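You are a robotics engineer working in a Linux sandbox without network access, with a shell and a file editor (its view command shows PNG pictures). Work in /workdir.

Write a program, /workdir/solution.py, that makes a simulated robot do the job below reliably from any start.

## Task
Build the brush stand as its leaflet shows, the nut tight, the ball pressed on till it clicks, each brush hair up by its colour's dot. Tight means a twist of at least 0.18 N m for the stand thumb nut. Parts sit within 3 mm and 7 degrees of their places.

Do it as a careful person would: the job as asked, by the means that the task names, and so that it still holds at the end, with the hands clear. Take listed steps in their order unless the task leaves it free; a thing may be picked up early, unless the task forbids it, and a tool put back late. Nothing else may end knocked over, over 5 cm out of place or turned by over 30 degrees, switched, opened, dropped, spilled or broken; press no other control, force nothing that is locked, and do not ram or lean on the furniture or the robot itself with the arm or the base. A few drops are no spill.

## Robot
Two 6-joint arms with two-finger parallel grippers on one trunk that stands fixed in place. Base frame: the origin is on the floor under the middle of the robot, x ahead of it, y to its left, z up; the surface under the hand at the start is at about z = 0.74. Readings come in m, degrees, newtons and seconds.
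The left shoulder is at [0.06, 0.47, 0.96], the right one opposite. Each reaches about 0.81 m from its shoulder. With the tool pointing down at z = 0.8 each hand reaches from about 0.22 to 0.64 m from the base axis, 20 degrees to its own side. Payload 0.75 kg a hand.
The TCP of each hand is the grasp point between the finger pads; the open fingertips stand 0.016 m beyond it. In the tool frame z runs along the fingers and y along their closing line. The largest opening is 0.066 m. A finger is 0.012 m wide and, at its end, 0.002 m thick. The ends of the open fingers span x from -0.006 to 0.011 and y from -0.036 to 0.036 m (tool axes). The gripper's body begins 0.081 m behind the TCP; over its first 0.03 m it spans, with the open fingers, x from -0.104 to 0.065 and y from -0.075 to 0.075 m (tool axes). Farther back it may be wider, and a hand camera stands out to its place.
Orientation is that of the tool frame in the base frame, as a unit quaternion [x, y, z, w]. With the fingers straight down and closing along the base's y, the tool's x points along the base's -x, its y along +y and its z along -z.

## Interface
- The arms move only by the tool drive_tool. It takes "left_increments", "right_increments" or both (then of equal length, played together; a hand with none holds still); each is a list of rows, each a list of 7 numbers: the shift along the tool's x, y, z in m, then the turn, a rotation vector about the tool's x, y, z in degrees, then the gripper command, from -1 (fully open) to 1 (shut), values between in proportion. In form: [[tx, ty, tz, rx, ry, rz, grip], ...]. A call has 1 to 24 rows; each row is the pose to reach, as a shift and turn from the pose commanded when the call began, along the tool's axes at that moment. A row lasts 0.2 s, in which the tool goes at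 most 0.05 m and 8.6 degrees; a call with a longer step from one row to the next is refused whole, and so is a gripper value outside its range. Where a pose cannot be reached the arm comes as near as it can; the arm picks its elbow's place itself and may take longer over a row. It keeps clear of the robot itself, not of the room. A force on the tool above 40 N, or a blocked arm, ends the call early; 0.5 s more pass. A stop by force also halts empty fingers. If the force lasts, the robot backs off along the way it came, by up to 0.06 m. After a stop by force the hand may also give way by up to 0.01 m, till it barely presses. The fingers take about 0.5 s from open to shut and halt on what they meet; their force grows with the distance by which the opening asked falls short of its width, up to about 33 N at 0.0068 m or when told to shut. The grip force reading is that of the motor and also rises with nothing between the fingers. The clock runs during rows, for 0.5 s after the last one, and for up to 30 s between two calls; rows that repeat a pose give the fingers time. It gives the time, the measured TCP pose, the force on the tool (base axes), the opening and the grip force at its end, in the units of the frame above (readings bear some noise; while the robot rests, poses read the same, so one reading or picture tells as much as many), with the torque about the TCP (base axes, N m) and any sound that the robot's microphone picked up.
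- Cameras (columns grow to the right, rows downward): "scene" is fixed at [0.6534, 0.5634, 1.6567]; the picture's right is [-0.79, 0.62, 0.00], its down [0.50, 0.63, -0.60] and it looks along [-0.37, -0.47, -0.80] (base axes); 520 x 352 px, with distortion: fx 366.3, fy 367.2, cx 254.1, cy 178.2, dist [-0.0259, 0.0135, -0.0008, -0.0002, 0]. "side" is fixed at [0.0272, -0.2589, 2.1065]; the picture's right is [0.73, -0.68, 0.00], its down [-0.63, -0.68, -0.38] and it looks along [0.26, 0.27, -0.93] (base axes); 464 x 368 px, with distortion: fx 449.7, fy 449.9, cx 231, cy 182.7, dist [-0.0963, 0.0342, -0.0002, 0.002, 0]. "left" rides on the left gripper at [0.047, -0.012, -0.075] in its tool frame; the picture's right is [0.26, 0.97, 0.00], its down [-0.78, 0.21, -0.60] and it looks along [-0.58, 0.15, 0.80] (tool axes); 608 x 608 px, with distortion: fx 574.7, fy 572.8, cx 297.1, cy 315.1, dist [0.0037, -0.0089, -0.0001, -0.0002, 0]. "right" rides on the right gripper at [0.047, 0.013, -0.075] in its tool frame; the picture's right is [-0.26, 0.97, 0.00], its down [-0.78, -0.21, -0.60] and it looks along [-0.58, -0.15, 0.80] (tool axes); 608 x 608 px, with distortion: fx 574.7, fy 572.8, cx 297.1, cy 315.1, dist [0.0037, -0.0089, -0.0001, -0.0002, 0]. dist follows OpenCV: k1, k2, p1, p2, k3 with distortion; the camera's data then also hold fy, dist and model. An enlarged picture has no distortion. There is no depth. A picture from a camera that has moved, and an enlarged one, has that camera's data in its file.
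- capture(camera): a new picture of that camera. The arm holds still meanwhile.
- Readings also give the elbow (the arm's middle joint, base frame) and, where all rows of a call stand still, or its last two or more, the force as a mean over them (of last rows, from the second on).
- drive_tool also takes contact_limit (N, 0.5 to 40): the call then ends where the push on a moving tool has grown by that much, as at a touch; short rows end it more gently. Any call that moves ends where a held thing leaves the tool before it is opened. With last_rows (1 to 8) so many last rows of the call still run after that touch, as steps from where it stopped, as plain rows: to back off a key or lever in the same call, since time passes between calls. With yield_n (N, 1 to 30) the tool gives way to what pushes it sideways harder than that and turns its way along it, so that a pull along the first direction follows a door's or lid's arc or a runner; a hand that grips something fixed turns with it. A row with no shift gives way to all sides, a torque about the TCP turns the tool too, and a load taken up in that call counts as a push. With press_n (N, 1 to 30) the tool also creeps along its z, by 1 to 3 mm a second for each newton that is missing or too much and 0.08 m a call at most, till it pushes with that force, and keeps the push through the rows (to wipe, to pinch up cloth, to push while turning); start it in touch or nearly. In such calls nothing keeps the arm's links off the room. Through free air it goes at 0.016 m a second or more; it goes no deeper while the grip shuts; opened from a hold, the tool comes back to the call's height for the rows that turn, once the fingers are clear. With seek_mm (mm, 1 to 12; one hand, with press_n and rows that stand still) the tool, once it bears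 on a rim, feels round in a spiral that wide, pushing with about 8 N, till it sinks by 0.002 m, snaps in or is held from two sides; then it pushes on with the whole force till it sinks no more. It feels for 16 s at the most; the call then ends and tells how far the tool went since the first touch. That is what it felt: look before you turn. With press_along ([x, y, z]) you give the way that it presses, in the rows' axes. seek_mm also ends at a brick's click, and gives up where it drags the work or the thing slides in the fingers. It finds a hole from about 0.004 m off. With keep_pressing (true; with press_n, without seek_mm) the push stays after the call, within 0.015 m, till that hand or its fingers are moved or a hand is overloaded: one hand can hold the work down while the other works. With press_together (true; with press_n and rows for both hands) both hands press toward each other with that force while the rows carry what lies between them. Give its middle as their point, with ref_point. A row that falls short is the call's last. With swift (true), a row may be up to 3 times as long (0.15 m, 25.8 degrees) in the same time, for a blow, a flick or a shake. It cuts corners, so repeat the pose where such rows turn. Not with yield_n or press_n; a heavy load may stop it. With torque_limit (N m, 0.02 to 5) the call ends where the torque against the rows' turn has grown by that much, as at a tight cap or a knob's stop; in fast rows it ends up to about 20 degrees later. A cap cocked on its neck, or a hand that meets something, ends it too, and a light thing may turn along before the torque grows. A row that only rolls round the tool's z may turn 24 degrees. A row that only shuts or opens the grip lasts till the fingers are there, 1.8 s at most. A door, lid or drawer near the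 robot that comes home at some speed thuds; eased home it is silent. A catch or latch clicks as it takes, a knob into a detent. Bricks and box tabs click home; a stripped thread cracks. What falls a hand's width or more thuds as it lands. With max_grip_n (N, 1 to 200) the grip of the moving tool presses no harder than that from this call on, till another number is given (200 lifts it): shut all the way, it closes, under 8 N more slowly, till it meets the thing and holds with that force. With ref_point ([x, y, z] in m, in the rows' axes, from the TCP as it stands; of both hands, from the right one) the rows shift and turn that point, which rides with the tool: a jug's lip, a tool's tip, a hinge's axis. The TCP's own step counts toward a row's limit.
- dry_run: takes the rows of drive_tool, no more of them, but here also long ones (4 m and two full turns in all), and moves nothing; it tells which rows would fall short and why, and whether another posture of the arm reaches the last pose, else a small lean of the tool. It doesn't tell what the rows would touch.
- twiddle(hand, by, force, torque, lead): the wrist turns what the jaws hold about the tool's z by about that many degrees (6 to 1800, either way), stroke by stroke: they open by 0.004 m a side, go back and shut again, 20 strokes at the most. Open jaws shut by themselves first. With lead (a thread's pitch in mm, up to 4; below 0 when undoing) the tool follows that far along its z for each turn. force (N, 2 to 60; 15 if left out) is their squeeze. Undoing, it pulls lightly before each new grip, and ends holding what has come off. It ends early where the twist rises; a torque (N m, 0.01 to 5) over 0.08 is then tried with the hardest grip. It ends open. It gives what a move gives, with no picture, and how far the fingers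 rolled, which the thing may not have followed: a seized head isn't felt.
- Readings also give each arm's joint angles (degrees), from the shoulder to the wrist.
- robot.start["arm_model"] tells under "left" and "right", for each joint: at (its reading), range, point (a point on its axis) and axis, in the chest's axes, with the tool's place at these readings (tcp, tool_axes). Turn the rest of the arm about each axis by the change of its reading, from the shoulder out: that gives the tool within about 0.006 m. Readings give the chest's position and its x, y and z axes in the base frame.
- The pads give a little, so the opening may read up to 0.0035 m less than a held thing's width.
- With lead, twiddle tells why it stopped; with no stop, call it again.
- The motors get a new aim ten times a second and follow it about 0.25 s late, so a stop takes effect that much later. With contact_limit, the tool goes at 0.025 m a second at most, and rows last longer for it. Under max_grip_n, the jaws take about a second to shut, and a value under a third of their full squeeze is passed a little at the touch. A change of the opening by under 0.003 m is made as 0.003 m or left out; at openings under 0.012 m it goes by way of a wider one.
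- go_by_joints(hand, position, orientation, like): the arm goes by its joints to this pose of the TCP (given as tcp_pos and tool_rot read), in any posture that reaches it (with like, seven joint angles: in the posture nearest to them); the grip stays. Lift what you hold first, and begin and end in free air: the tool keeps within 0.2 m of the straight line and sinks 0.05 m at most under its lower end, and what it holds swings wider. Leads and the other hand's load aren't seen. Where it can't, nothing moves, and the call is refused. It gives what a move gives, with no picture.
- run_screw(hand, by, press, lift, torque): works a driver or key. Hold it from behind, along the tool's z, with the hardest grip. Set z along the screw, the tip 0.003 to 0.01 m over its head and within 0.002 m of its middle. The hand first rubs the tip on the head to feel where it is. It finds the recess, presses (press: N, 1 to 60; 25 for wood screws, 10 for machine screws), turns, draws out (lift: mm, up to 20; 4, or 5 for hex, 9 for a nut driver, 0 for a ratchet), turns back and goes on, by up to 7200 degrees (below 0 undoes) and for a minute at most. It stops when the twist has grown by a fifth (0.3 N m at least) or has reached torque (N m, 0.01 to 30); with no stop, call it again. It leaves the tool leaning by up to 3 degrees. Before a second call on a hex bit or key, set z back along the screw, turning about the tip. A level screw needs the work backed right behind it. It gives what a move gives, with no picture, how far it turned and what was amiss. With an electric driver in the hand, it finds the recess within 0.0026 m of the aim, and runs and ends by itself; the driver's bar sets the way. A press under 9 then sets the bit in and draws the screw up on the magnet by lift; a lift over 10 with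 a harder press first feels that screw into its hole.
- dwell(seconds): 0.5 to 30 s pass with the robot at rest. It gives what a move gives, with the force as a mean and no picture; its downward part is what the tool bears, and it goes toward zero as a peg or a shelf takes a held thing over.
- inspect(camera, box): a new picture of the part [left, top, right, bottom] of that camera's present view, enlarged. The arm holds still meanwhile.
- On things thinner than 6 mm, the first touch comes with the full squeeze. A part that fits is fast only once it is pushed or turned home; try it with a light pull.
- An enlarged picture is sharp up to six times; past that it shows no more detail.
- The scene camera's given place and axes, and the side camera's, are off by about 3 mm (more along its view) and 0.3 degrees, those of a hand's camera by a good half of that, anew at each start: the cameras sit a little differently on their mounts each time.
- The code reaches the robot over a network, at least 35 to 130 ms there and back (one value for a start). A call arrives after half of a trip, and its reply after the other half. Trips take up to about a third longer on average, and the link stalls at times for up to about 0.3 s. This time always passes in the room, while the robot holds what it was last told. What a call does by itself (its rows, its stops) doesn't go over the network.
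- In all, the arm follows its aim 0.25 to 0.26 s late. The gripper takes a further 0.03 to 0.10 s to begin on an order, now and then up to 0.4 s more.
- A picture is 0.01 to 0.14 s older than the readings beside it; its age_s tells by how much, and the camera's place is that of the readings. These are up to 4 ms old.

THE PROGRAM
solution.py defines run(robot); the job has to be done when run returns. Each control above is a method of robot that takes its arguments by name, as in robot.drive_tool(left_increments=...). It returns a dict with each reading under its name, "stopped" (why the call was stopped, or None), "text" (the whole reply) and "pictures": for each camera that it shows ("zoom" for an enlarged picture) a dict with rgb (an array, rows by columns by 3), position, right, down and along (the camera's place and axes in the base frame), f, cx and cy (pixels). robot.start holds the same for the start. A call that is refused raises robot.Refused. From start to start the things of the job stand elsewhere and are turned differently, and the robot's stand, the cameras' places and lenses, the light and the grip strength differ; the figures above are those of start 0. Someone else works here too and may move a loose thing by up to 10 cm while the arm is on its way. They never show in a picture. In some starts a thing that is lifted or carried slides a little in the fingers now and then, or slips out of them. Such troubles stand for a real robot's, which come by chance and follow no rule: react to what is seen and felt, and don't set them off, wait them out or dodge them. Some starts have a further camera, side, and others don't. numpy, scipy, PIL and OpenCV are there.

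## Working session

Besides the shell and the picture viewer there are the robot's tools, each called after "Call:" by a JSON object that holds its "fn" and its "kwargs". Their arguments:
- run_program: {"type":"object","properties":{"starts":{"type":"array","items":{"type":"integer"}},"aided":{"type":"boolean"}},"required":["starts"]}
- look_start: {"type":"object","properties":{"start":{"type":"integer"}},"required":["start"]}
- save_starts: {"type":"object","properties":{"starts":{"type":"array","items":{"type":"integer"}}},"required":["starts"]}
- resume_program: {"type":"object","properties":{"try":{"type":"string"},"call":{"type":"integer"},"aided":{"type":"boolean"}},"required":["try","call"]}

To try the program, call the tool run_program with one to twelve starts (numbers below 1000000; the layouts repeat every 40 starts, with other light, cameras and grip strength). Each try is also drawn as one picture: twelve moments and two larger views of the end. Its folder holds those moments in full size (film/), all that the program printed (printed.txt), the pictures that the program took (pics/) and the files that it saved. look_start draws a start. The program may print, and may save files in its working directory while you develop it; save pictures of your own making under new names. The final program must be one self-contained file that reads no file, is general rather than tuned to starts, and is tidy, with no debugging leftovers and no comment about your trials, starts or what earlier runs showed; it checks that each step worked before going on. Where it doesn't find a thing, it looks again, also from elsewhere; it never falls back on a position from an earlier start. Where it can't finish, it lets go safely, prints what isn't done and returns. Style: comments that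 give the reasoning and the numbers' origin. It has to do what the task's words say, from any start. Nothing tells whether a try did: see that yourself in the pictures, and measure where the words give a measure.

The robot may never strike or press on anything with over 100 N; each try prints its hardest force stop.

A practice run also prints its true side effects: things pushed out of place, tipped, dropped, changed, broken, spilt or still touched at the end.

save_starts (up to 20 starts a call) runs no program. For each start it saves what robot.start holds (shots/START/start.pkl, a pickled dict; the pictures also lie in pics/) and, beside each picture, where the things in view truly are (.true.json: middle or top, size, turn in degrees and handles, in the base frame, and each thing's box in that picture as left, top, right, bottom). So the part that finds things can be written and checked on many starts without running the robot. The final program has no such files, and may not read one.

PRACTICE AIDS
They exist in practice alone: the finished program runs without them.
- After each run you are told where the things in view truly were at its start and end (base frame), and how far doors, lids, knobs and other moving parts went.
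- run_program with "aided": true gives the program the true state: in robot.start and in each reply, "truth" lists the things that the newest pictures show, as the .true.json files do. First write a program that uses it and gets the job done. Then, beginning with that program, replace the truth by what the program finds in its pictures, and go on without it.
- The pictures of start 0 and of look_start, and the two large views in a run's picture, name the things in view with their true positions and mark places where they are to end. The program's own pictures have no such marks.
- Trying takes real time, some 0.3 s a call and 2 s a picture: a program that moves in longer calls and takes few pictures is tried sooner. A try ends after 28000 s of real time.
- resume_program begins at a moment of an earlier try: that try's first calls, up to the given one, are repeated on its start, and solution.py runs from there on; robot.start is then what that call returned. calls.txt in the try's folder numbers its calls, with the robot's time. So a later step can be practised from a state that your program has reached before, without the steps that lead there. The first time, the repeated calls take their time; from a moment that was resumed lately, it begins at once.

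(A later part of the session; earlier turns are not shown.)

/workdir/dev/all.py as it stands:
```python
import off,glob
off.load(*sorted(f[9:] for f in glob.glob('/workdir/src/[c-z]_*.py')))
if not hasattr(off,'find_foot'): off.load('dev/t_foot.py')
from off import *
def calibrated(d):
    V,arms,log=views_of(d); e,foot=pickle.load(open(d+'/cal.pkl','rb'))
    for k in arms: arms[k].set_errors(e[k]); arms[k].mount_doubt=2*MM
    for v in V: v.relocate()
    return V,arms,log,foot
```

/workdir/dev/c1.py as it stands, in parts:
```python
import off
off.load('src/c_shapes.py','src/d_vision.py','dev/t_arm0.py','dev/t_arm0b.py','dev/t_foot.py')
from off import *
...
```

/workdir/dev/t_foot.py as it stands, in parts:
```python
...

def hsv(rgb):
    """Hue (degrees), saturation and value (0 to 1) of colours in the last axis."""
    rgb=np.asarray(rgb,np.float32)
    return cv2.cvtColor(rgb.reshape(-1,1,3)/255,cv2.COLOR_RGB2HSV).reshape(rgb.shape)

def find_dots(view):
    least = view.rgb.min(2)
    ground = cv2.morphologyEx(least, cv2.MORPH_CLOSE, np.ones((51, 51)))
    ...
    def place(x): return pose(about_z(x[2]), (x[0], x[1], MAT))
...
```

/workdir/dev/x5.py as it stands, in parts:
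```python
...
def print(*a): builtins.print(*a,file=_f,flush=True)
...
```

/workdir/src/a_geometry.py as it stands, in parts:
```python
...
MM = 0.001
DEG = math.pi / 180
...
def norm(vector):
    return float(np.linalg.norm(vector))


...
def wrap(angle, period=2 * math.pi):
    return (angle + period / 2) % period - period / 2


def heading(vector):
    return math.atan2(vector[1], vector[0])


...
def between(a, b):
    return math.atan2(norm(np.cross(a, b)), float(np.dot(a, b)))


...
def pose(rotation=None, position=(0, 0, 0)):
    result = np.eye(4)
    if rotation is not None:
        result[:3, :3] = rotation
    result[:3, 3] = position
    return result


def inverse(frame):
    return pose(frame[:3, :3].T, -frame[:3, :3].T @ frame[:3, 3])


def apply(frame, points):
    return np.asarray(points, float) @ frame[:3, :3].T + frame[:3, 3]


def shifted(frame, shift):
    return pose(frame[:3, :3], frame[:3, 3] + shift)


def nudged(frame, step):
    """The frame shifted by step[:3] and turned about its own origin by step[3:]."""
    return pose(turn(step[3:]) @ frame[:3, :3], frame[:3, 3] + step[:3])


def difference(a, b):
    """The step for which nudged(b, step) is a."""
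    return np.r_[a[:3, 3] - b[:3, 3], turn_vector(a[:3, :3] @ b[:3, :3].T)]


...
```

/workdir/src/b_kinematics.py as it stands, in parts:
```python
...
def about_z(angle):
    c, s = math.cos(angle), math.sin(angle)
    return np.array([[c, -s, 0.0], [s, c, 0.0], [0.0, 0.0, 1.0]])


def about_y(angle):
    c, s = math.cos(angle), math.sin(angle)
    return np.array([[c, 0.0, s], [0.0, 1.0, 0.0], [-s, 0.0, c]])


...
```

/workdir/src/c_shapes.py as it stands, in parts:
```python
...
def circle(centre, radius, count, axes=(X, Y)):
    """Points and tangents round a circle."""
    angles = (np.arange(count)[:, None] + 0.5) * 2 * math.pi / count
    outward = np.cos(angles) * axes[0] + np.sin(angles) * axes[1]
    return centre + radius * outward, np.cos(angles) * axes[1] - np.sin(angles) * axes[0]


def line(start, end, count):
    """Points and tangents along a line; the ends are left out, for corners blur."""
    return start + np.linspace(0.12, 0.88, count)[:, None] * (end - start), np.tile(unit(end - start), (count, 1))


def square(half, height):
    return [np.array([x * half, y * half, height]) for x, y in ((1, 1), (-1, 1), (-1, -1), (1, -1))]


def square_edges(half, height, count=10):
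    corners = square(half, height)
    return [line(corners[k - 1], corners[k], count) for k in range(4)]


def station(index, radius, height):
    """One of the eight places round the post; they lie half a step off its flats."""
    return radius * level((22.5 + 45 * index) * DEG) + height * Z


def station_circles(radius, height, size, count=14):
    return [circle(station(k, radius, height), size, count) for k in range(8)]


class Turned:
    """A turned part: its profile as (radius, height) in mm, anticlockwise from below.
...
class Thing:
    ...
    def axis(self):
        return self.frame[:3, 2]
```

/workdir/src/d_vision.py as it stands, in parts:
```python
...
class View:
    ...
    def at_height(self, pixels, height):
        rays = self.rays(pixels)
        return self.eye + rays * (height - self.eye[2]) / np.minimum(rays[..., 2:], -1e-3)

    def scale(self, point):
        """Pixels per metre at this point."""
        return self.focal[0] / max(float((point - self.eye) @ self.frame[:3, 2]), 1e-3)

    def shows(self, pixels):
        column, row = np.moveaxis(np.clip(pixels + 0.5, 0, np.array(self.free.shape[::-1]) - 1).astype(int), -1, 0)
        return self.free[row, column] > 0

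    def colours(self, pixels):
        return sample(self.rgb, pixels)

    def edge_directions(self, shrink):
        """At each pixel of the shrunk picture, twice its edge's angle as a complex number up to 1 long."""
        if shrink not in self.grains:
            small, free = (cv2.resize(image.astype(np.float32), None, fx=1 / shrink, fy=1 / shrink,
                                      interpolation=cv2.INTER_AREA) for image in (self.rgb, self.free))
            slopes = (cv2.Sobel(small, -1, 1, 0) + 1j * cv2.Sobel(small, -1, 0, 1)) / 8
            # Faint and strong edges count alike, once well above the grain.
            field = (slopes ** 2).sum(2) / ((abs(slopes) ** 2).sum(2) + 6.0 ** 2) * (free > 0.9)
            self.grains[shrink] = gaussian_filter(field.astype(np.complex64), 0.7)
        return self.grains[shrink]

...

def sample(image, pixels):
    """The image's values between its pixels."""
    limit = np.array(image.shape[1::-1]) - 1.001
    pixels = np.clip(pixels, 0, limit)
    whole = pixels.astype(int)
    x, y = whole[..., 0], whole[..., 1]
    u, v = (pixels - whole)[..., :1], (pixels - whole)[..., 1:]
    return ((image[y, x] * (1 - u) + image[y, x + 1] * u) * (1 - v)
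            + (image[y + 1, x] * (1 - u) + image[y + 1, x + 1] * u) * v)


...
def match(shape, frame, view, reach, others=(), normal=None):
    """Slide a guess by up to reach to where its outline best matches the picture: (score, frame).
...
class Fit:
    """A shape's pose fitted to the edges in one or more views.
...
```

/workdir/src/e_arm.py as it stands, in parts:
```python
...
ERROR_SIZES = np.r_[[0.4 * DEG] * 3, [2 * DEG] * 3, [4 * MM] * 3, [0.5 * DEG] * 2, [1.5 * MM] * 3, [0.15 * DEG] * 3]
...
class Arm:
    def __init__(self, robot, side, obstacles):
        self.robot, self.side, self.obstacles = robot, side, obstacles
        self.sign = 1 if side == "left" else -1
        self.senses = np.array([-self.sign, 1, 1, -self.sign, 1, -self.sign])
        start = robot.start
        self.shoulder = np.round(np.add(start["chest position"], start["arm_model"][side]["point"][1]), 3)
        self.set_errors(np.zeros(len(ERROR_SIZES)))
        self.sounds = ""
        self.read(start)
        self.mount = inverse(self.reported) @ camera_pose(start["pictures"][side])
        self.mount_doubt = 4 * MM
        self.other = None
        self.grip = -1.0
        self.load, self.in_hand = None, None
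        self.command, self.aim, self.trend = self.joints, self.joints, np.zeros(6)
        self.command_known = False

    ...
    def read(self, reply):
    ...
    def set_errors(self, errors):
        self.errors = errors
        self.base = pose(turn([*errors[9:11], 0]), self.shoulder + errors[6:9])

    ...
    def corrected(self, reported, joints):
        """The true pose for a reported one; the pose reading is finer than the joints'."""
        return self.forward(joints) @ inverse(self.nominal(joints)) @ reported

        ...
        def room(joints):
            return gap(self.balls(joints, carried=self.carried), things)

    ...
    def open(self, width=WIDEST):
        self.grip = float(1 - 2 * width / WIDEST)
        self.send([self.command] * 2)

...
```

View /tmp/m1.png

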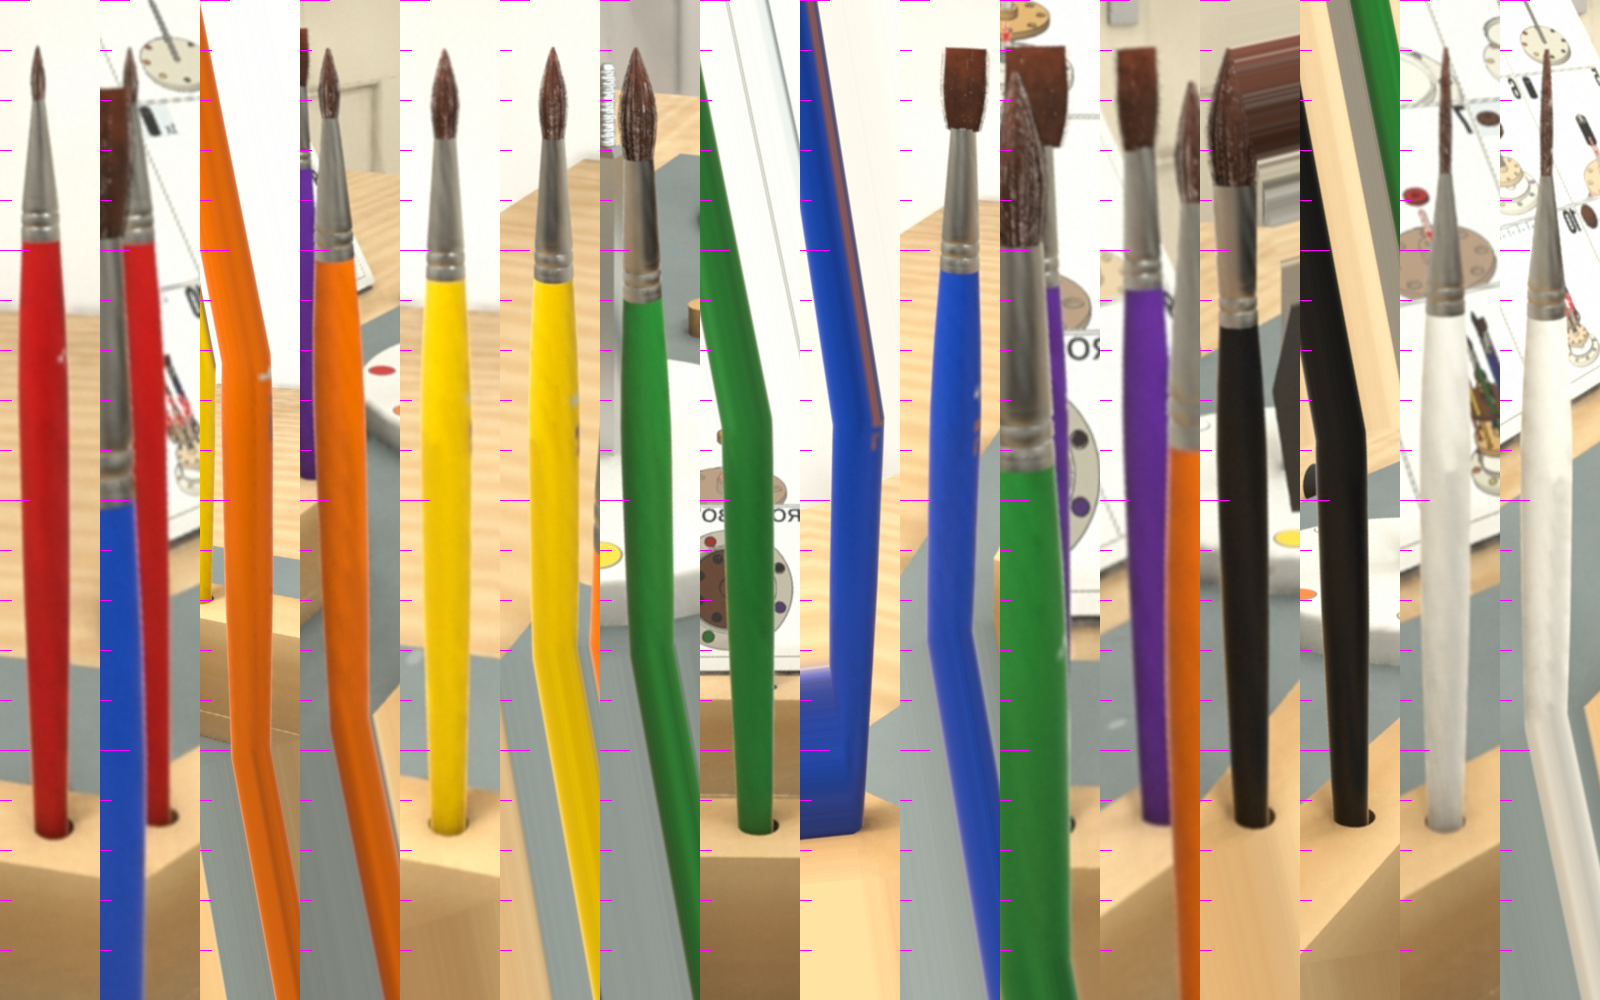

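```bash
cd /workdir/src; python3 - <<'E'
s=open('d_vision.py').read()
s=s.replace('''    def edge_directions(self''','''    def painted(self, paint):
        """Where the picture, its colour cast taken out, shows this paint."""
        hue, saturation, value = np.moveaxis(hsv(cv2.blur(self.rgb, (3, 3)) * self.arm.balance), -1, 0)
        middle, spread, palest, fullest, darkest, brightest = paint
        return ((abs(wrap(hue - middle, 360)) <= spread) & (palest <= saturation) & (saturation <= fullest)
                & (darkest <= value) & (value <= brightest))

    def at(self, image, pixels):
        limit = np.array(image.shape[1::-1]) - 1
        column, row = np.moveaxis(np.clip(pixels + 0.5, 0, limit).astype(int), -1, 0)
        return image[row, column]

    def edge_directions(self''')
a=s.index("        column, row = np.moveaxis(np.clip(pixels + 0.5, 0, np.array(self.free"); b=s.index("    def colours")
s=s[:a]+"        return self.at(self.free, pixels) > 0\n\n"+s[b:]
s=s.replace('''def sample(image''','''def hsv(rgb):
    """Hue in degrees, saturation and value from 0 to 1, for colours in the last axis."""
    rgb = np.asarray(rgb, np.float32)
    return cv2.cvtColor(rgb.reshape(1, -1, 3) / 255, cv2.COLOR_RGB2HSV).reshape(rgb.shape)


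def sample(image''')
open('d_vision.py','w').write(s)
s=open('e_arm.py').read()
s=s.replace("        self.mount_doubt = 4 * MM\n","        self.mount_doubt = 4 * MM\n        self.balance = np.ones(3, np.float32)\n")
open('e_arm.py','w').write(s)
E
cat > f_kit.py <<'E'
# ---------------------------------------------------------------------------
# The kit. Sizes are in mm, measured in enlarged pictures from several sides.
# ---------------------------------------------------------------------------

TABLE = 0.740
MAT = TABLE + 12 * MM
ROD_TOP = 146 * MM
POST_SHOULDER = 115 * MM
PITCH = 1 * MM
HOLE_RING = 40 * MM
RACK_HEIGHT = 35 * MM

# The dots, anticlockwise from above as on the leaflet.
COLOURS = ("white", "black", "purple", "blue", "green", "yellow", "orange", "red")
# A paint is: hue and its spread (degrees), least and most saturation, least and most value.
PAINTS = {
    "white": (0, 180, 0.0, 0.13, 0.62, 2.0),
    "black": (0, 180, 0.0, 0.50, 0.0, 0.33),
    "purple": (270, 22, 0.35, 1.0, 0.15, 2.0),
    "blue": (222, 22, 0.40, 1.0, 0.15, 2.0),
    "green": (125, 30, 0.35, 1.0, 0.15, 2.0),
    "yellow": (52, 11, 0.58, 1.0, 0.35, 2.0),
    "orange": (26, 12, 0.66, 1.0, 0.45, 2.0),
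    "red": (0, 12, 0.50, 1.0, 0.28, 2.0),
    "brown": (18, 20, 0.22, 0.85, 0.08, 0.85),
    "brass": (45, 14, 0.45, 1.0, 0.20, 2.0),
    "wood": (40, 20, 0.20, 0.68, 0.35, 2.0),
    "mat": (175, 70, 0.035, 0.32, 0.22, 0.92),
}


class Part(Thing):
    """A loose part.

    width is its diameter where it is gripped, and floor the height in it down
    to which the fingertips go. slants are the angles between the fingers and
    its axis at which it can be fitted, best first. rests are the leans of its
    axis at which it comes to rest. A reversible part fits either way up, and a
    keyed one has a square hole.
    """

    def __init__(self, name, shape, paint, width, floor, slants, rests=(0,), reversible=False, keyed=False):
        super().__init__(name, shape)
        self.paint, self.width, self.floor = PAINTS[paint], width * MM, floor * MM
        self.slants, self.rests = np.array(slants) * DEG, np.array(rests) * DEG
        self.reversible, self.keyed = reversible, keyed
        self.seat = None
        self.fitted = False


def foot_shape():
    # The white dot is a mere outline and the rim is rounded, so neither gives a clear edge.
    dots = station_circles(65 * MM, 14.2 * MM, 6.9 * MM, 24)[1:]
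    post = [line(a, b, 24) for a, b in zip(square(5 * MM, 14 * MM), square(5 * MM, POST_SHOULDER))]
    return Turned([(0, 0), (76, 0), (76, 14), (4.9, 14), (4.9, 115), (2.9, 118), (2.9, 145), (2, 146), (0, 146)],
                  dots + post, slice(5, None))


def hubbed(rim, height, marks=()):
    """A dish or disc round the hub that they all have, with its square hole."""
    profile = [(5, 0), *rim, (12.5, rim[-1][1]), (12.5, height), (5, height)]
    return Turned(profile, square_edges(5.25 * MM, height * MM) + list(marks), slice(1, -1))


def tube(outer, inner, height):
    return Turned([(inner, 0), (outer, 0), (outer, height), (inner, height)])


def ball_shape(radius=12.0, centre=10.0):
    angles = np.linspace(-math.asin(centre / radius), math.pi / 2, 20)
    round_part = np.c_[radius * np.cos(angles), centre + radius * np.sin(angles)]
    flat = [circle(0 * Z, round_part[0, 0] * MM, 30), circle(0 * Z, 3 * MM, 30)]
    return Turned([(0, 10), (3, 10), (3, 0), *round_part], flat, sphere=(centre * MM, radius * MM))


def brush_shape(ferrule):
    """All handles taper alike; the ferrule starts where the length of the hair leaves room."""
    return Turned([(0, 0), (2.0, 0.5), (3.4, 35), (4.2, 60), (4.7, 82), (5.0, 104), (4.8, ferrule - 20),
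                   (3.7, ferrule), (3.7, 175), (0, 190)], sharp=slice(0, 8))


def stack_parts():
    """What goes on the post, in the leaflet's order, each seated on the one before."""
    nut = Turned([(3.35, 0), (7.5, 0), (7.5, 5), (13, 5), (13, 13), (12, 14), (3.35, 14)])
    parts = [
        Part("drip dish", hubbed([(54, 0), (56, 8), (53.5, 8), (51, 3)], 16),
             "white", 25, 5.5, (50, 55, 45), keyed=True),
        Part("short sleeve", tube(11.5, 7.55, 14), "black", 23, 3, (48, 55, 42), (0, 90, 35), reversible=True),
        Part("socket disc", hubbed([(50, 0), (50, 11)], 23, station_circles(HOLE_RING, 11 * MM, 5.15 * MM)),
             "wood", 25, 13.5, (32, 25, 40, 50), keyed=True),
        Part("long sleeve", tube(11.5, 7.55, 34), "black", 23, 16, (25, 15, 35, 45, 55), (0, 90, 35), reversible=True),
        Part("guide disc", hubbed([(50, 0), (50, 5.2), (49.3, 6)], 18, station_circles(HOLE_RING, 6 * MM, 5.7 * MM)),
             "brown", 25, 8.5, (25, 15, 35, 45, 55), keyed=True),
        Part("washer", tube(11, 3.5, 3), "red", 22, -3, (10, 18, 26, 35), reversible=True),
        Part("thumb nut", nut, "brass", 26, 3, (10, 18, 26, 35), (0, 180, 90, 42)),
        Part("ball", ball_shape(), "brown", 24, 3, (10, 18, 26, 35, 45, 55)),
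    ]
    height = 14 * MM
    for part in parts:
        part.seat = pose(position=height * Z)
        height += part.shape.height
    return parts


def brush_parts():
    ferrules = dict(white=137, black=134.5, purple=142, blue=145.5, green=139.5, yellow=144, orange=148, red=151.5)
    brushes = [Part(f"{colour} brush", brush_shape(ferrules[colour]), colour, 10, 100, (55, 45, 65, 78, 88), (91,))
               for colour in COLOURS]
    for index, brush in enumerate(brushes):
        # The sockets' floor is 3 mm above the underside of their disc, which sits at 44 mm.
        brush.seat = pose(position=station(index, HOLE_RING, 47 * MM))
    return brushes


E
cat > g_finding.py <<'E'
# ---------------------------------------------------------------------------
# Finding things
# ---------------------------------------------------------------------------

def find_dots(view):
    """The coloured dots that show on white ground: (place on the foot, pixel, ground's colour)."""
    least = view.rgb.min(2)
    ground = cv2.morphologyEx(least, cv2.MORPH_CLOSE, np.ones((51, 51)))
    spots = ((least < 0.68 * ground) & (view.free > 0)).astype(np.uint8)
    dots = []
    for outline in cv2.findContours(spots, cv2.RETR_LIST, cv2.CHAIN_APPROX_NONE)[0]:
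        if len(outline) < 16:
            continue
        centre, sides, _ = cv2.fitEllipse(outline)
        size = max(sides) / view.scale(view.at_height(centre, MAT + 14 * MM))
        if not 9 * MM < size < 18 * MM or cv2.contourArea(outline) < 0.92 * math.pi * sides[0] * sides[1] / 4:
            continue
        white = np.median(view.colours(centre + 1.4 * (outline[:, 0] - centre)), axis=0)
        hue, saturation, _ = hsv(255 * view.colours(np.array(centre)) / np.maximum(white, 1))
        if hsv(white)[1] < 0.42:
            index = 1 if saturation < 0.25 else min(range(2, 8), key=lambda k: abs(wrap(hue - PAINTS[COLOURS[k]][0], 360)))
            dots.append((station(index, 65 * MM, 14 * MM), centre, white))
    return dots


def find_foot(shape, view):
    """A fit of the foot in one view, begun from its dots, and the colour of its white; or None."""
    dots = find_dots(view)
    if len(dots) < 4:
        return None
    places, pixels, whites = (np.array(column) for column in zip(*dots))
    seen = view.at_height(pixels, MAT + 14 * MM)
    guesses = []
    for a, b in itertools.combinations(range(len(dots)), 2):
        rotation = about_z(heading(seen[a] - seen[b]) - heading(places[a] - places[b]))
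        frame = pose(rotation, (seen[a] + seen[b] - rotation @ (places[a] + places[b])) / 2)
        guesses.append((frame, np.linalg.norm(apply(frame, places) - seen, axis=1) < 14 * MM))
    frame, good = max(guesses, key=lambda guess: guess[1].sum())
    if good.sum() < 4:
        return None
    doubt = np.array([0.03] * 3 + [3 * DEG] * 3)

    def misfit(step):
        return np.r_[(view.pixels(apply(nudged(frame, step * doubt), places[good])) - pixels[good]).ravel(), step]

    fit = Fit(shape, nudged(frame, least_squares(misfit, np.zeros(6)).x * doubt), [view], doubt, pivot=0 * Z, reach=4)
    return (fit, np.median(whites[good], axis=0)) if fit.support > 0.55 else None


class Sighting:
    """The foot as one picture shows it, for calibrating that picture's arm."""

    def __init__(self, view, fit, white):
        self.view, self.white, self.frame = view, white, fit.frame
        self.from_camera = inverse(view.frame) @ fit.frame
        lever = np.eye(6)
        lever[:3, 3:] = np.cross(np.eye(3), fit.frame[:3, 3] - view.eye).T
        # Readings are steady to 0.1 mm and about a milliradian.
        noise = lever @ np.diag([0.12 * MM] * 3 + [0.0007] * 3) ** 2 @ lever.T
        self.weight = np.linalg.inv(np.linalg.cholesky(np.linalg.inv(fit.information) + noise))

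    def misfit(self, foot):
        arm = self.view.arm
        seen = arm.corrected(self.view.reported, self.view.joints) @ arm.true_mount @ self.from_camera
        return self.weight @ difference(seen, foot)


def calibrate(arms, sightings):
    """Set the arms' errors so that all sightings agree on one level foot: (its pose, each one's misfit)."""
    def foot(values):
        return pose(about_z(values[2]), (values[0], values[1], MAT))

    def misfit(values):
        for arm, errors in zip(arms, values[3:].reshape(len(arms), -1)):
            arm.set_errors(errors * ERROR_SIZES)
        return np.concatenate([values[3:]] + [sighting.misfit(foot(values)) for sighting in sightings])

    last = sightings[-1].frame
    guess = np.concatenate([last[:2, 3], [heading(last[:, 0])]] + [arm.errors / ERROR_SIZES for arm in arms])
    values = least_squares(misfit, guess, method="lm", xtol=1e-4).x
    return foot(values), np.linalg.norm(misfit(values)[len(values) - 3:].reshape(-1, 6), axis=1)


def resting(shape, rotation, middle, support):
    """The pose of a shape so turned, with its middle over this point, standing on that height."""
    frame = pose(rotation, middle) @ pose(position=-shape.middle)
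    return shifted(frame, (support - apply(frame, shape.skin)[:, 2].min()) * Z)


def rest_turns(part, step):
    """The ways in which a part may be turned when at rest."""
    for lean in part.rests:
        span = 90 if part.keyed else 1 if lean % math.pi == 0 else 180 if part.reversible and lean > 1 else 360
        for azimuth in range(0, span, step):
            yield about_z(azimuth * DEG) @ about_y(lean)


def likeness(part, frame, view, painted):
    """How well a pose explains a view, from 0 to about 1; None if the view doesn't show that place."""
    hull = cv2.convexHull(view.pixels(apply(frame, part.shape.skin)).astype(np.float32))[:, 0]
    rim = np.vstack([np.linspace(a, b, 1 + int(min(norm(b - a), 300) / 3), endpoint=False)
                     for a, b in zip(hull, np.roll(hull, 1, axis=0))])
    if view.shows(rim).mean() < 0.7:
        return None
    middle = rim.mean(0)
    inside = np.mean([view.at(painted, middle + share * (rim - middle)) for share in (0.5, 0.68, 0.86)])
    outside = view.at(painted, middle + 1.25 * (rim - middle)).mean()
    return match(part.shape, frame, view, 2 * MM)[0] * 2 * (0.3 + 0.7 * inside) * (1 - 0.5 * outside)


def find_part(part, views):
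    """Where a part may lie, going by these views: (likeness, pose), best first."""
    shape, found = part.shape, []
    masks = [view.painted(part.paint) for view in views]
    for view, painted in zip(views, masks):
        size = int(shape.radius * view.scale(view.at_height(view.centre * (1, 0.6), MAT))) + 1
        density = cv2.blur((painted * view.free).astype(np.float32), (size, size))
        # A patch counts for less where the same paint goes on all round it.
        density -= 0.7 * cv2.blur(painted.astype(np.float32), (4 * size, 4 * size))
        for _ in range(6):
            _, best, _, pixel = cv2.minMaxLoc(density)
            if best < 0.38:
                break
            cv2.circle(density, pixel, int(1.4 * size), 0, -1)
            guesses = []
            for rotation, support in itertools.product(rest_turns(part, 15), (MAT, TABLE, MAT + 8 * MM)):
                height = apply(resting(shape, rotation, Z, support), shape.middle)[2]
                guess = resting(shape, rotation, view.at_height(pixel, height), support)
                guesses.append(match(shape, guess, view, 0.8 * shape.size, normal=Z))
            for score, frame in sorted(guesses, key=lambda guess: -guess[0])[:3]:
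                if score > 0.12:
                    frame = match(shape, frame, view, 3 * MM, normal=Z)[1]
                    scores = [s for v, m in zip(views, masks) if (s := likeness(part, frame, v, m)) is not None]
                    found.append((sum(scores) / (len(scores) + 0.4), frame))
    return sorted(found, key=lambda candidate: -candidate[0])


E
cd ../dev; sed -i '/t_foot/d' all.py; cat > d1.py <<'E'
from all import *
FOOT=foot_shape()
for d in sys.argv[1:]:
    V,arms,log,foot=calibrated(d); V=[v for v in V if not v.shot['zoom']]
    T=log[0][2]['truth']; off=foot[:3,3]-T[0]['centre']; off[2]=0
    for a in arms.values():
        W=np.array([f[1] for v in V if v.arm is a and (f:=find_foot(FOOT,v))]); w=W[W.max(1).argmin()]; a.balance=(w.mean()/w).astype(np.float32)
    print(d,[a.balance for a in arms.values()])
    SV=[v for v in V if v.arm.side=='left'][:6]+[v for v in V if v.arm.side=='right'][:6]
    for p in stack_parts():
        t0=time.time(); C=find_part(p,SV); t=[t for t in T if p.name in t['name']]
        U=[]
        for s,f in C:
            m=apply(f,p.shape.middle)
            if all(norm(m-u[1])>.025 for u in U): U.append((s,m,between(f[:3,2],Z)/DEG))
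        print('  %-12s %.1fs'%(p.name,time.time()-t0),t and t[0]['tilt'],' | '.join('%.2f %s %d'%(s,((m-off-(t[0]['centre'] if t else 0))*1e3).round(),a) for s,m,a in U[:3]))
E
python3 d1.py ../runs/014_start{7,11} & python3 d1.py ../runs/014_start{13,31} > /tmp/o2; wait; cat /tmp/o2
```

```text
../runs/014_start7 [array([0.861 , 1.0098, 1.179 ], dtype=float32), array([0.8688, 1.0094, 1.1651], dtype=float32)]
  drip dish    12.0s 0 0.29 [ -37. -198.    0.] 0 | 0.20 [  7.  -2. -12.] 0 | 0.18 [ -35. -440.  -12.] 0
  short sleeve 10.6s 0 1.09 [0. 1. 0.] 0 | 0.84 [59. 64. -8.] 90 | 0.83 [-423.  111.   12.] 90
  socket disc  10.5s 0 0.95 [245. -20.   0.] 0 | 0.42 [-4. -1.  0.] 0 | 0.11 [ 118. -560.    0.] 0
  long sleeve  12.4s 90 1.00 [ 2.  2. -1.] 90 | 0.66 [-69. -63.   5.] 0 | 0.57 [-477.  -64.   19.] 90
  guide disc   10.1s 0 1.28 [-2.  2.  0.] 0 | 0.10 [  63. -421.  -12.] 0 | 0.09 [373. 207.   8.] 0
  washer       0.5s 0 1.42 [ 1. -1.  0.] 0 | 0.58 [ 610. -145.    0.] 0 | 0.55 [ 640. -138.  -20.] 0
  thumb nut    6.2s 0 1.46 [-0. -1.  0.] 0 | 0.36 [ 642. -155.  -12.] 0 | 0.35 [ 642. -234.  -12.] 0
  ball         3.0s [] 1.04 [ 425. -139.  763.] 0 | 0.80 [380.  38. 763.] 0 | 0.62 [347. 322. 771.] 0
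../runs/014_start11 [array([0.9632, 0.9811, 1.061 ], dtype=float32), array([0.9619, 0.9842, 1.0589], dtype=float32)]
  drip dish    12.2s 0 1.03 [ 0. -0.  0.] 0 | 0.25 [126. 124.   0.] 0 | 0.22 [  98. -147.    8.] 0
  short sleeve 11.9s 90 1.02 [ 1. -1.  0.] 90 | 0.51 [-229. -233.   21.] 35 | 0.48 [-405.   65.   20.] 90
  socket disc  10.7s 0 1.14 [0. 0. 0.] 0 | 0.83 [134. -28.   0.] 0 | 0.14 [ 670. -863.  -12.] 0
  long sleeve  13.3s 0 1.30 [-1. -0.  0.] 0 | 0.74 [-177.  282.  -18.] 90 | 0.54 [828.  28. -18.] 90
  guide disc   8.3s 0 1.19 [ 1. -0.  0.] 0 | 0.12 [ -25. -489.    8.] 0 | 0.11 [530. 153.  -0.] 0
  washer       0.4s 0 1.35 [-0.  1.  0.] 0 | 0.33 [ 588. -108.   -8.] 0 | 0.32 [  7.  14. -20.] 0
  thumb nut    5.4s 0 1.51 [0. 0. 0.] 0 | 0.40 [  5. 244.   8.] 180 | 0.38 [ 507. -249.   -6.] 90
  ball         2.7s [] 1.15 [ 299. -201.  763.] 0 | 1.08 [331.  40. 763.] 0 | 0.51 [481. 136. 763.] 0
../runs/014_start13 [array([0.9687, 0.9896, 1.0447], dtype=float32), array([0.9336, 0.9916, 1.0865], dtype=float32)]
  drip dish    8.9s 0 1.27 [-0. -1.  0.] 0 | 0.23 [  80. -170.    0.] 0 | 0.21 [  89. -193.    8.] 0
  short sleeve 11.3s 0 1.08 [-0.  0.  0.] 0 | 0.83 [-273. -366.   12.] 90 | 0.48 [ -86. -176.    8.] 0
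  socket disc  9.8s 13 0.95 [ 220. -176.    0.] 0 | 0.49 [-1.  3.  0.] 0 | 0.13 [ -38. -407.  -12.] 0
  long sleeve  12.6s 0 1.28 [0. 1. 0.] 0 | 0.65 [-172.   95.  -18.] 90 | 0.48 [-172. -195.  -18.] 90
  guide disc   12.3s 0 1.32 [-0.  0.  0.] 0 | 0.11 [-264. -230.    0.] 0 | 0.10 [-379. -612.    8.] 0
  washer       0.5s 0 1.41 [-0.  1.  1.] 0 | 0.60 [ 11.  13. -20.] 0 | 0.20 [203. -63.   1.] 0
  thumb nut    8.1s 0 1.51 [-0.  0.  0.] 0 | 0.42 [ 567. -132.  -12.] 0 | 0.40 [ 237. -300.   -6.] 90
  ball         3.2s [] 1.04 [375.  85. 763.] 0 | 0.95 [327.  36. 763.] 0 | 0.49 [365. 445. 771.] 0
../runs/014_start31 [array([0.9984, 0.9762, 1.0267], dtype=float32), array([0.9894, 0.9921, 1.0191], dtype=float32)]
  drip dish    12.4s 0 0.36 [-4. -6.  8.] 0 | 0.33 [ -40. -130.    0.] 0 | 0.27 [ -25. -214.    0.] 0
  short sleeve 11.0s 35 0.90 [-2. -1.  0.] 35 | 0.84 [-127. -322.   11.] 90 | 0.50 [ 350. -180.   -1.] 90
  socket disc  10.3s 0 0.76 [ 130. -157.    0.] 0 | 0.72 [-4.  0.  0.] 0 | 0.11 [ 615. -774.    0.] 0
  long sleeve  12.2s 90 0.73 [0. 2. 0.] 90 | 0.65 [-480. -333.   12.] 90 | 0.54 [-483.  163.   20.] 90
  guide disc   9.8s 0 1.09 [-3.  2.  0.] 0 | 0.17 [ 455. -761.    8.] 0 | 0.14 [ 480. -443.    0.] 0
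  washer       0.5s 0 1.41 [-1. -1.  0.] 0 | 0.52 [718. -71.  -8.] 0 | 0.48 [742. -62. -20.] 0
  thumb nut    13.7s 0 1.47 [-1. -1.  0.] 0 | 0.38 [930. -20.  14.] 90 | 0.37 [ 619. -105.  -12.] 0
  ball         3.2s [] 1.20 [352.  23. 763.] 0 | 0.43 [1325.   89.  771.] 0 | 0.43 [314. 248. 751.] 0
```

```bash
cd /workdir && ls && wc -l src/*.py dev/*.py && cat src/a_geometry.py src/b_kinematics.py
```

```text
__pycache__
dev
mk.sh
mont.py
pics
runs
s2.txt
shots
solution.py
src
start0
summ.py
summ.txt
    95 src/a_geometry.py
    70 src/b_kinematics.py
   150 src/c_shapes.py
   211 src/d_vision.py
   272 src/e_arm.py
   114 src/f_kit.py
   137 src/g_finding.py
     8 dev/all.py
    17 dev/an.py
    17 dev/b1.py
    14 dev/c1.py
     7 dev/c2.py
    38 dev/cal1.py
    44 dev/cal2.py
    39 dev/cal3.py
    39 dev/cal4.py
    16 dev/d1.py
    52 dev/dims.py
    15 dev/f1.py
    15 dev/f2.py
    11 dev/f3.py
    23 dev/fr1.py
     9 dev/fr2.py
    20 dev/fr3.py
    22 dev/g1.py
    19 dev/g2.py
    23 dev/k1.py
    42 dev/off.py
    24 dev/t1.py
    24 dev/t2.py
    51 dev/t3.py
    91 dev/t_arm0.py
     7 dev/t_arm0b.py
    59 dev/t_foot.py
    29 dev/t_log.py
    19 dev/x1.py
    28 dev/x2.py
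    32 dev/x3.py
    28 dev/x4.py
    21 dev/x5.py
    35 dev/x6.py
    26 dev/x7.py
    48 dev/x_base.py
    39 dev/x_kin.py
  2100 total
import functools
import itertools
import math

import cv2
import numpy as np
from scipy.ndimage import gaussian_filter
from scipy.optimize import least_squares
from scipy.spatial.distance import cdist
from scipy.spatial.transform import Rotation

MM = 0.001
DEG = math.pi / 180
X, Y, Z = np.eye(3)


# ---------------------------------------------------------------------------
# Poses (4 x 4 matrices; metres and radians throughout)
# ---------------------------------------------------------------------------

def norm(vector):
    return float(np.linalg.norm(vector))


def unit(vectors):
    return vectors / np.maximum(np.linalg.norm(vectors, axis=-1, keepdims=True), 1e-12)


def wrap(angle, period=2 * math.pi):
    return (angle + period / 2) % period - period / 2


def heading(vector):
    return math.atan2(vector[1], vector[0])


def level(azimuth):
    return np.array([math.cos(azimuth), math.sin(azimuth), 0.0])


def between(a, b):
    return math.atan2(norm(np.cross(a, b)), float(np.dot(a, b)))


def turn(vector):
    return cv2.Rodrigues(np.array(vector, float))[0]


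def turn_vector(rotation):
    return Rotation.from_matrix(rotation[:3, :3]).as_rotvec()


def swing(a, b):
    """The smallest rotation that takes direction a to direction b."""
    axis = np.cross(a, b)
    if norm(axis) < 1e-9:
        axis = np.cross(a, X if abs(a[0]) < 0.9 else Y)
    return turn(unit(axis) * between(a, b))


def pose(rotation=None, position=(0, 0, 0)):
    result = np.eye(4)
    if rotation is not None:
        result[:3, :3] = rotation
    result[:3, 3] = position
    return result


def inverse(frame):
    return pose(frame[:3, :3].T, -frame[:3, :3].T @ frame[:3, 3])


def apply(frame, points):
    return np.asarray(points, float) @ frame[:3, :3].T + frame[:3, 3]


def shifted(frame, shift):
    return pose(frame[:3, :3], frame[:3, 3] + shift)


def nudged(frame, step):
    """The frame shifted by step[:3] and turned about its own origin by step[3:]."""
    return pose(turn(step[3:]) @ frame[:3, :3], frame[:3, 3] + step[:3])


def difference(a, b):
    """The step for which nudged(b, step) is a."""
    return np.r_[a[:3, 3] - b[:3, 3], turn_vector(a[:3, :3] @ b[:3, :3].T)]


def tool_axes(azimuth, tilt, roll=0.0):
    """Fingers down, then raised by tilt towards azimuth; the camera is on the near side."""
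    return turn(azimuth * Z) @ turn(-tilt * Y) @ np.diag([-1.0, 1.0, -1.0]) @ turn(roll * Z)


# ---------------------------------------------------------------------------
# The arm's kinematics, about its shoulder (lengths and ranges: arm_model)
# ---------------------------------------------------------------------------

UPPER_ARM = np.array([0.05955, 0.0, 0.3])
FOREARM = 0.3
HAND = 0.1997
WIDEST = 0.066
FINGER_TIP = 16 * MM
FINGER_MIDDLE = 2.7 * MM
# The stretched arm spans 0.606 m; the last 5 mm are left for corrections.
LONGEST_SPAN = 0.601
# The joints' ranges, less 3 degrees for the same purpose.
LOWEST = np.array([-172, -101, 5, -172, -102, -172]) * DEG
HIGHEST = np.array([172, 67, 175, 172, 123, 172]) * DEG


def about_z(angle):
    c, s = math.cos(angle), math.sin(angle)
    return np.array([[c, -s, 0.0], [s, c, 0.0], [0.0, 0.0, 1.0]])


def about_y(angle):
    c, s = math.cos(angle), math.sin(angle)
    return np.array([[c, 0.0, s], [0.0, 1.0, 0.0], [-s, 0.0, c]])


def links(joints):
    """The tool's pose, the elbow, the wrist and the six joint axes."""
    waist = about_z(joints[0])
    upper = waist @ about_y(joints[1])
    fore = upper @ about_y(joints[2]) @ about_z(joints[3])
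    hand = fore @ about_y(joints[4]) @ about_z(joints[5])
    elbow = upper @ UPPER_ARM
    wrist = elbow + FOREARM * fore[:, 2]
    axes = np.array([Z, waist[:, 1], waist[:, 1], fore[:, 2], fore[:, 1], hand[:, 2]])
    return pose(hand, wrist + HAND * hand[:, 2]), elbow, wrist, axes


def postures(tool):
    """The elbow-up postures (none, one or two) that put the tool at this pose."""
    x, y, z = tool[:3, 3] - HAND * tool[:3, 2]
    out = math.hypot(x, y)
    span = math.hypot(out, z)
    if span > LONGEST_SPAN or out < 0.07:
        return []
    upper, crook = math.hypot(UPPER_ARM[0], UPPER_ARM[2]), math.atan2(UPPER_ARM[0], UPPER_ARM[2])
    bend = math.acos((span ** 2 - upper ** 2 - FOREARM ** 2) / (2 * upper * FOREARM))
    waist = math.atan2(y, x)
    shoulder = math.atan2(out, z) - math.atan2(FOREARM * math.sin(bend), upper + FOREARM * math.cos(bend)) - crook
    elbow = bend + crook
    rest = (about_z(waist) @ about_y(shoulder + elbow)).T @ tool[:3, :3]
    roll, pitch = math.atan2(rest[1, 2], rest[0, 2]), math.acos(max(-1.0, min(1.0, rest[2, 2])))
    spin = math.atan2(rest[2, 1], -rest[2, 0])
    both = (np.array([waist, shoulder, elbow, roll, pitch, spin]),
            np.array([waist, shoulder, elbow, wrap(roll + math.pi), -pitch, wrap(spin + math.pi)]))
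    return [joints for joints in both if (joints > LOWEST).all() and (joints < HIGHEST).all()]


def gravity_torques(joints):
    """What the links' weight puts on each joint, in N m (masses usual for an arm of this size)."""
    tool, elbow, wrist, axes = links(joints)
    masses = np.array([0.0, 0.79, 0.32, 0.41, 0.115, 0.59])
    middles = np.array([0 * elbow, 0.69 * elbow, elbow + 0.35 * (wrist - elbow), elbow + 0.84 * (wrist - elbow),
                        apply(tool, (0, 0, -0.153)), apply(tool, (-0.024, 0, -0.078))])
    pivots = np.array([0 * elbow, 0 * elbow, elbow, wrist, wrist, wrist])
    levers = np.array([masses[k:] @ (middles[k:] - pivots[k]) for k in range(6)])
    return 9.81 * (axes[:, 1] * levers[:, 0] - axes[:, 0] * levers[:, 1])
```

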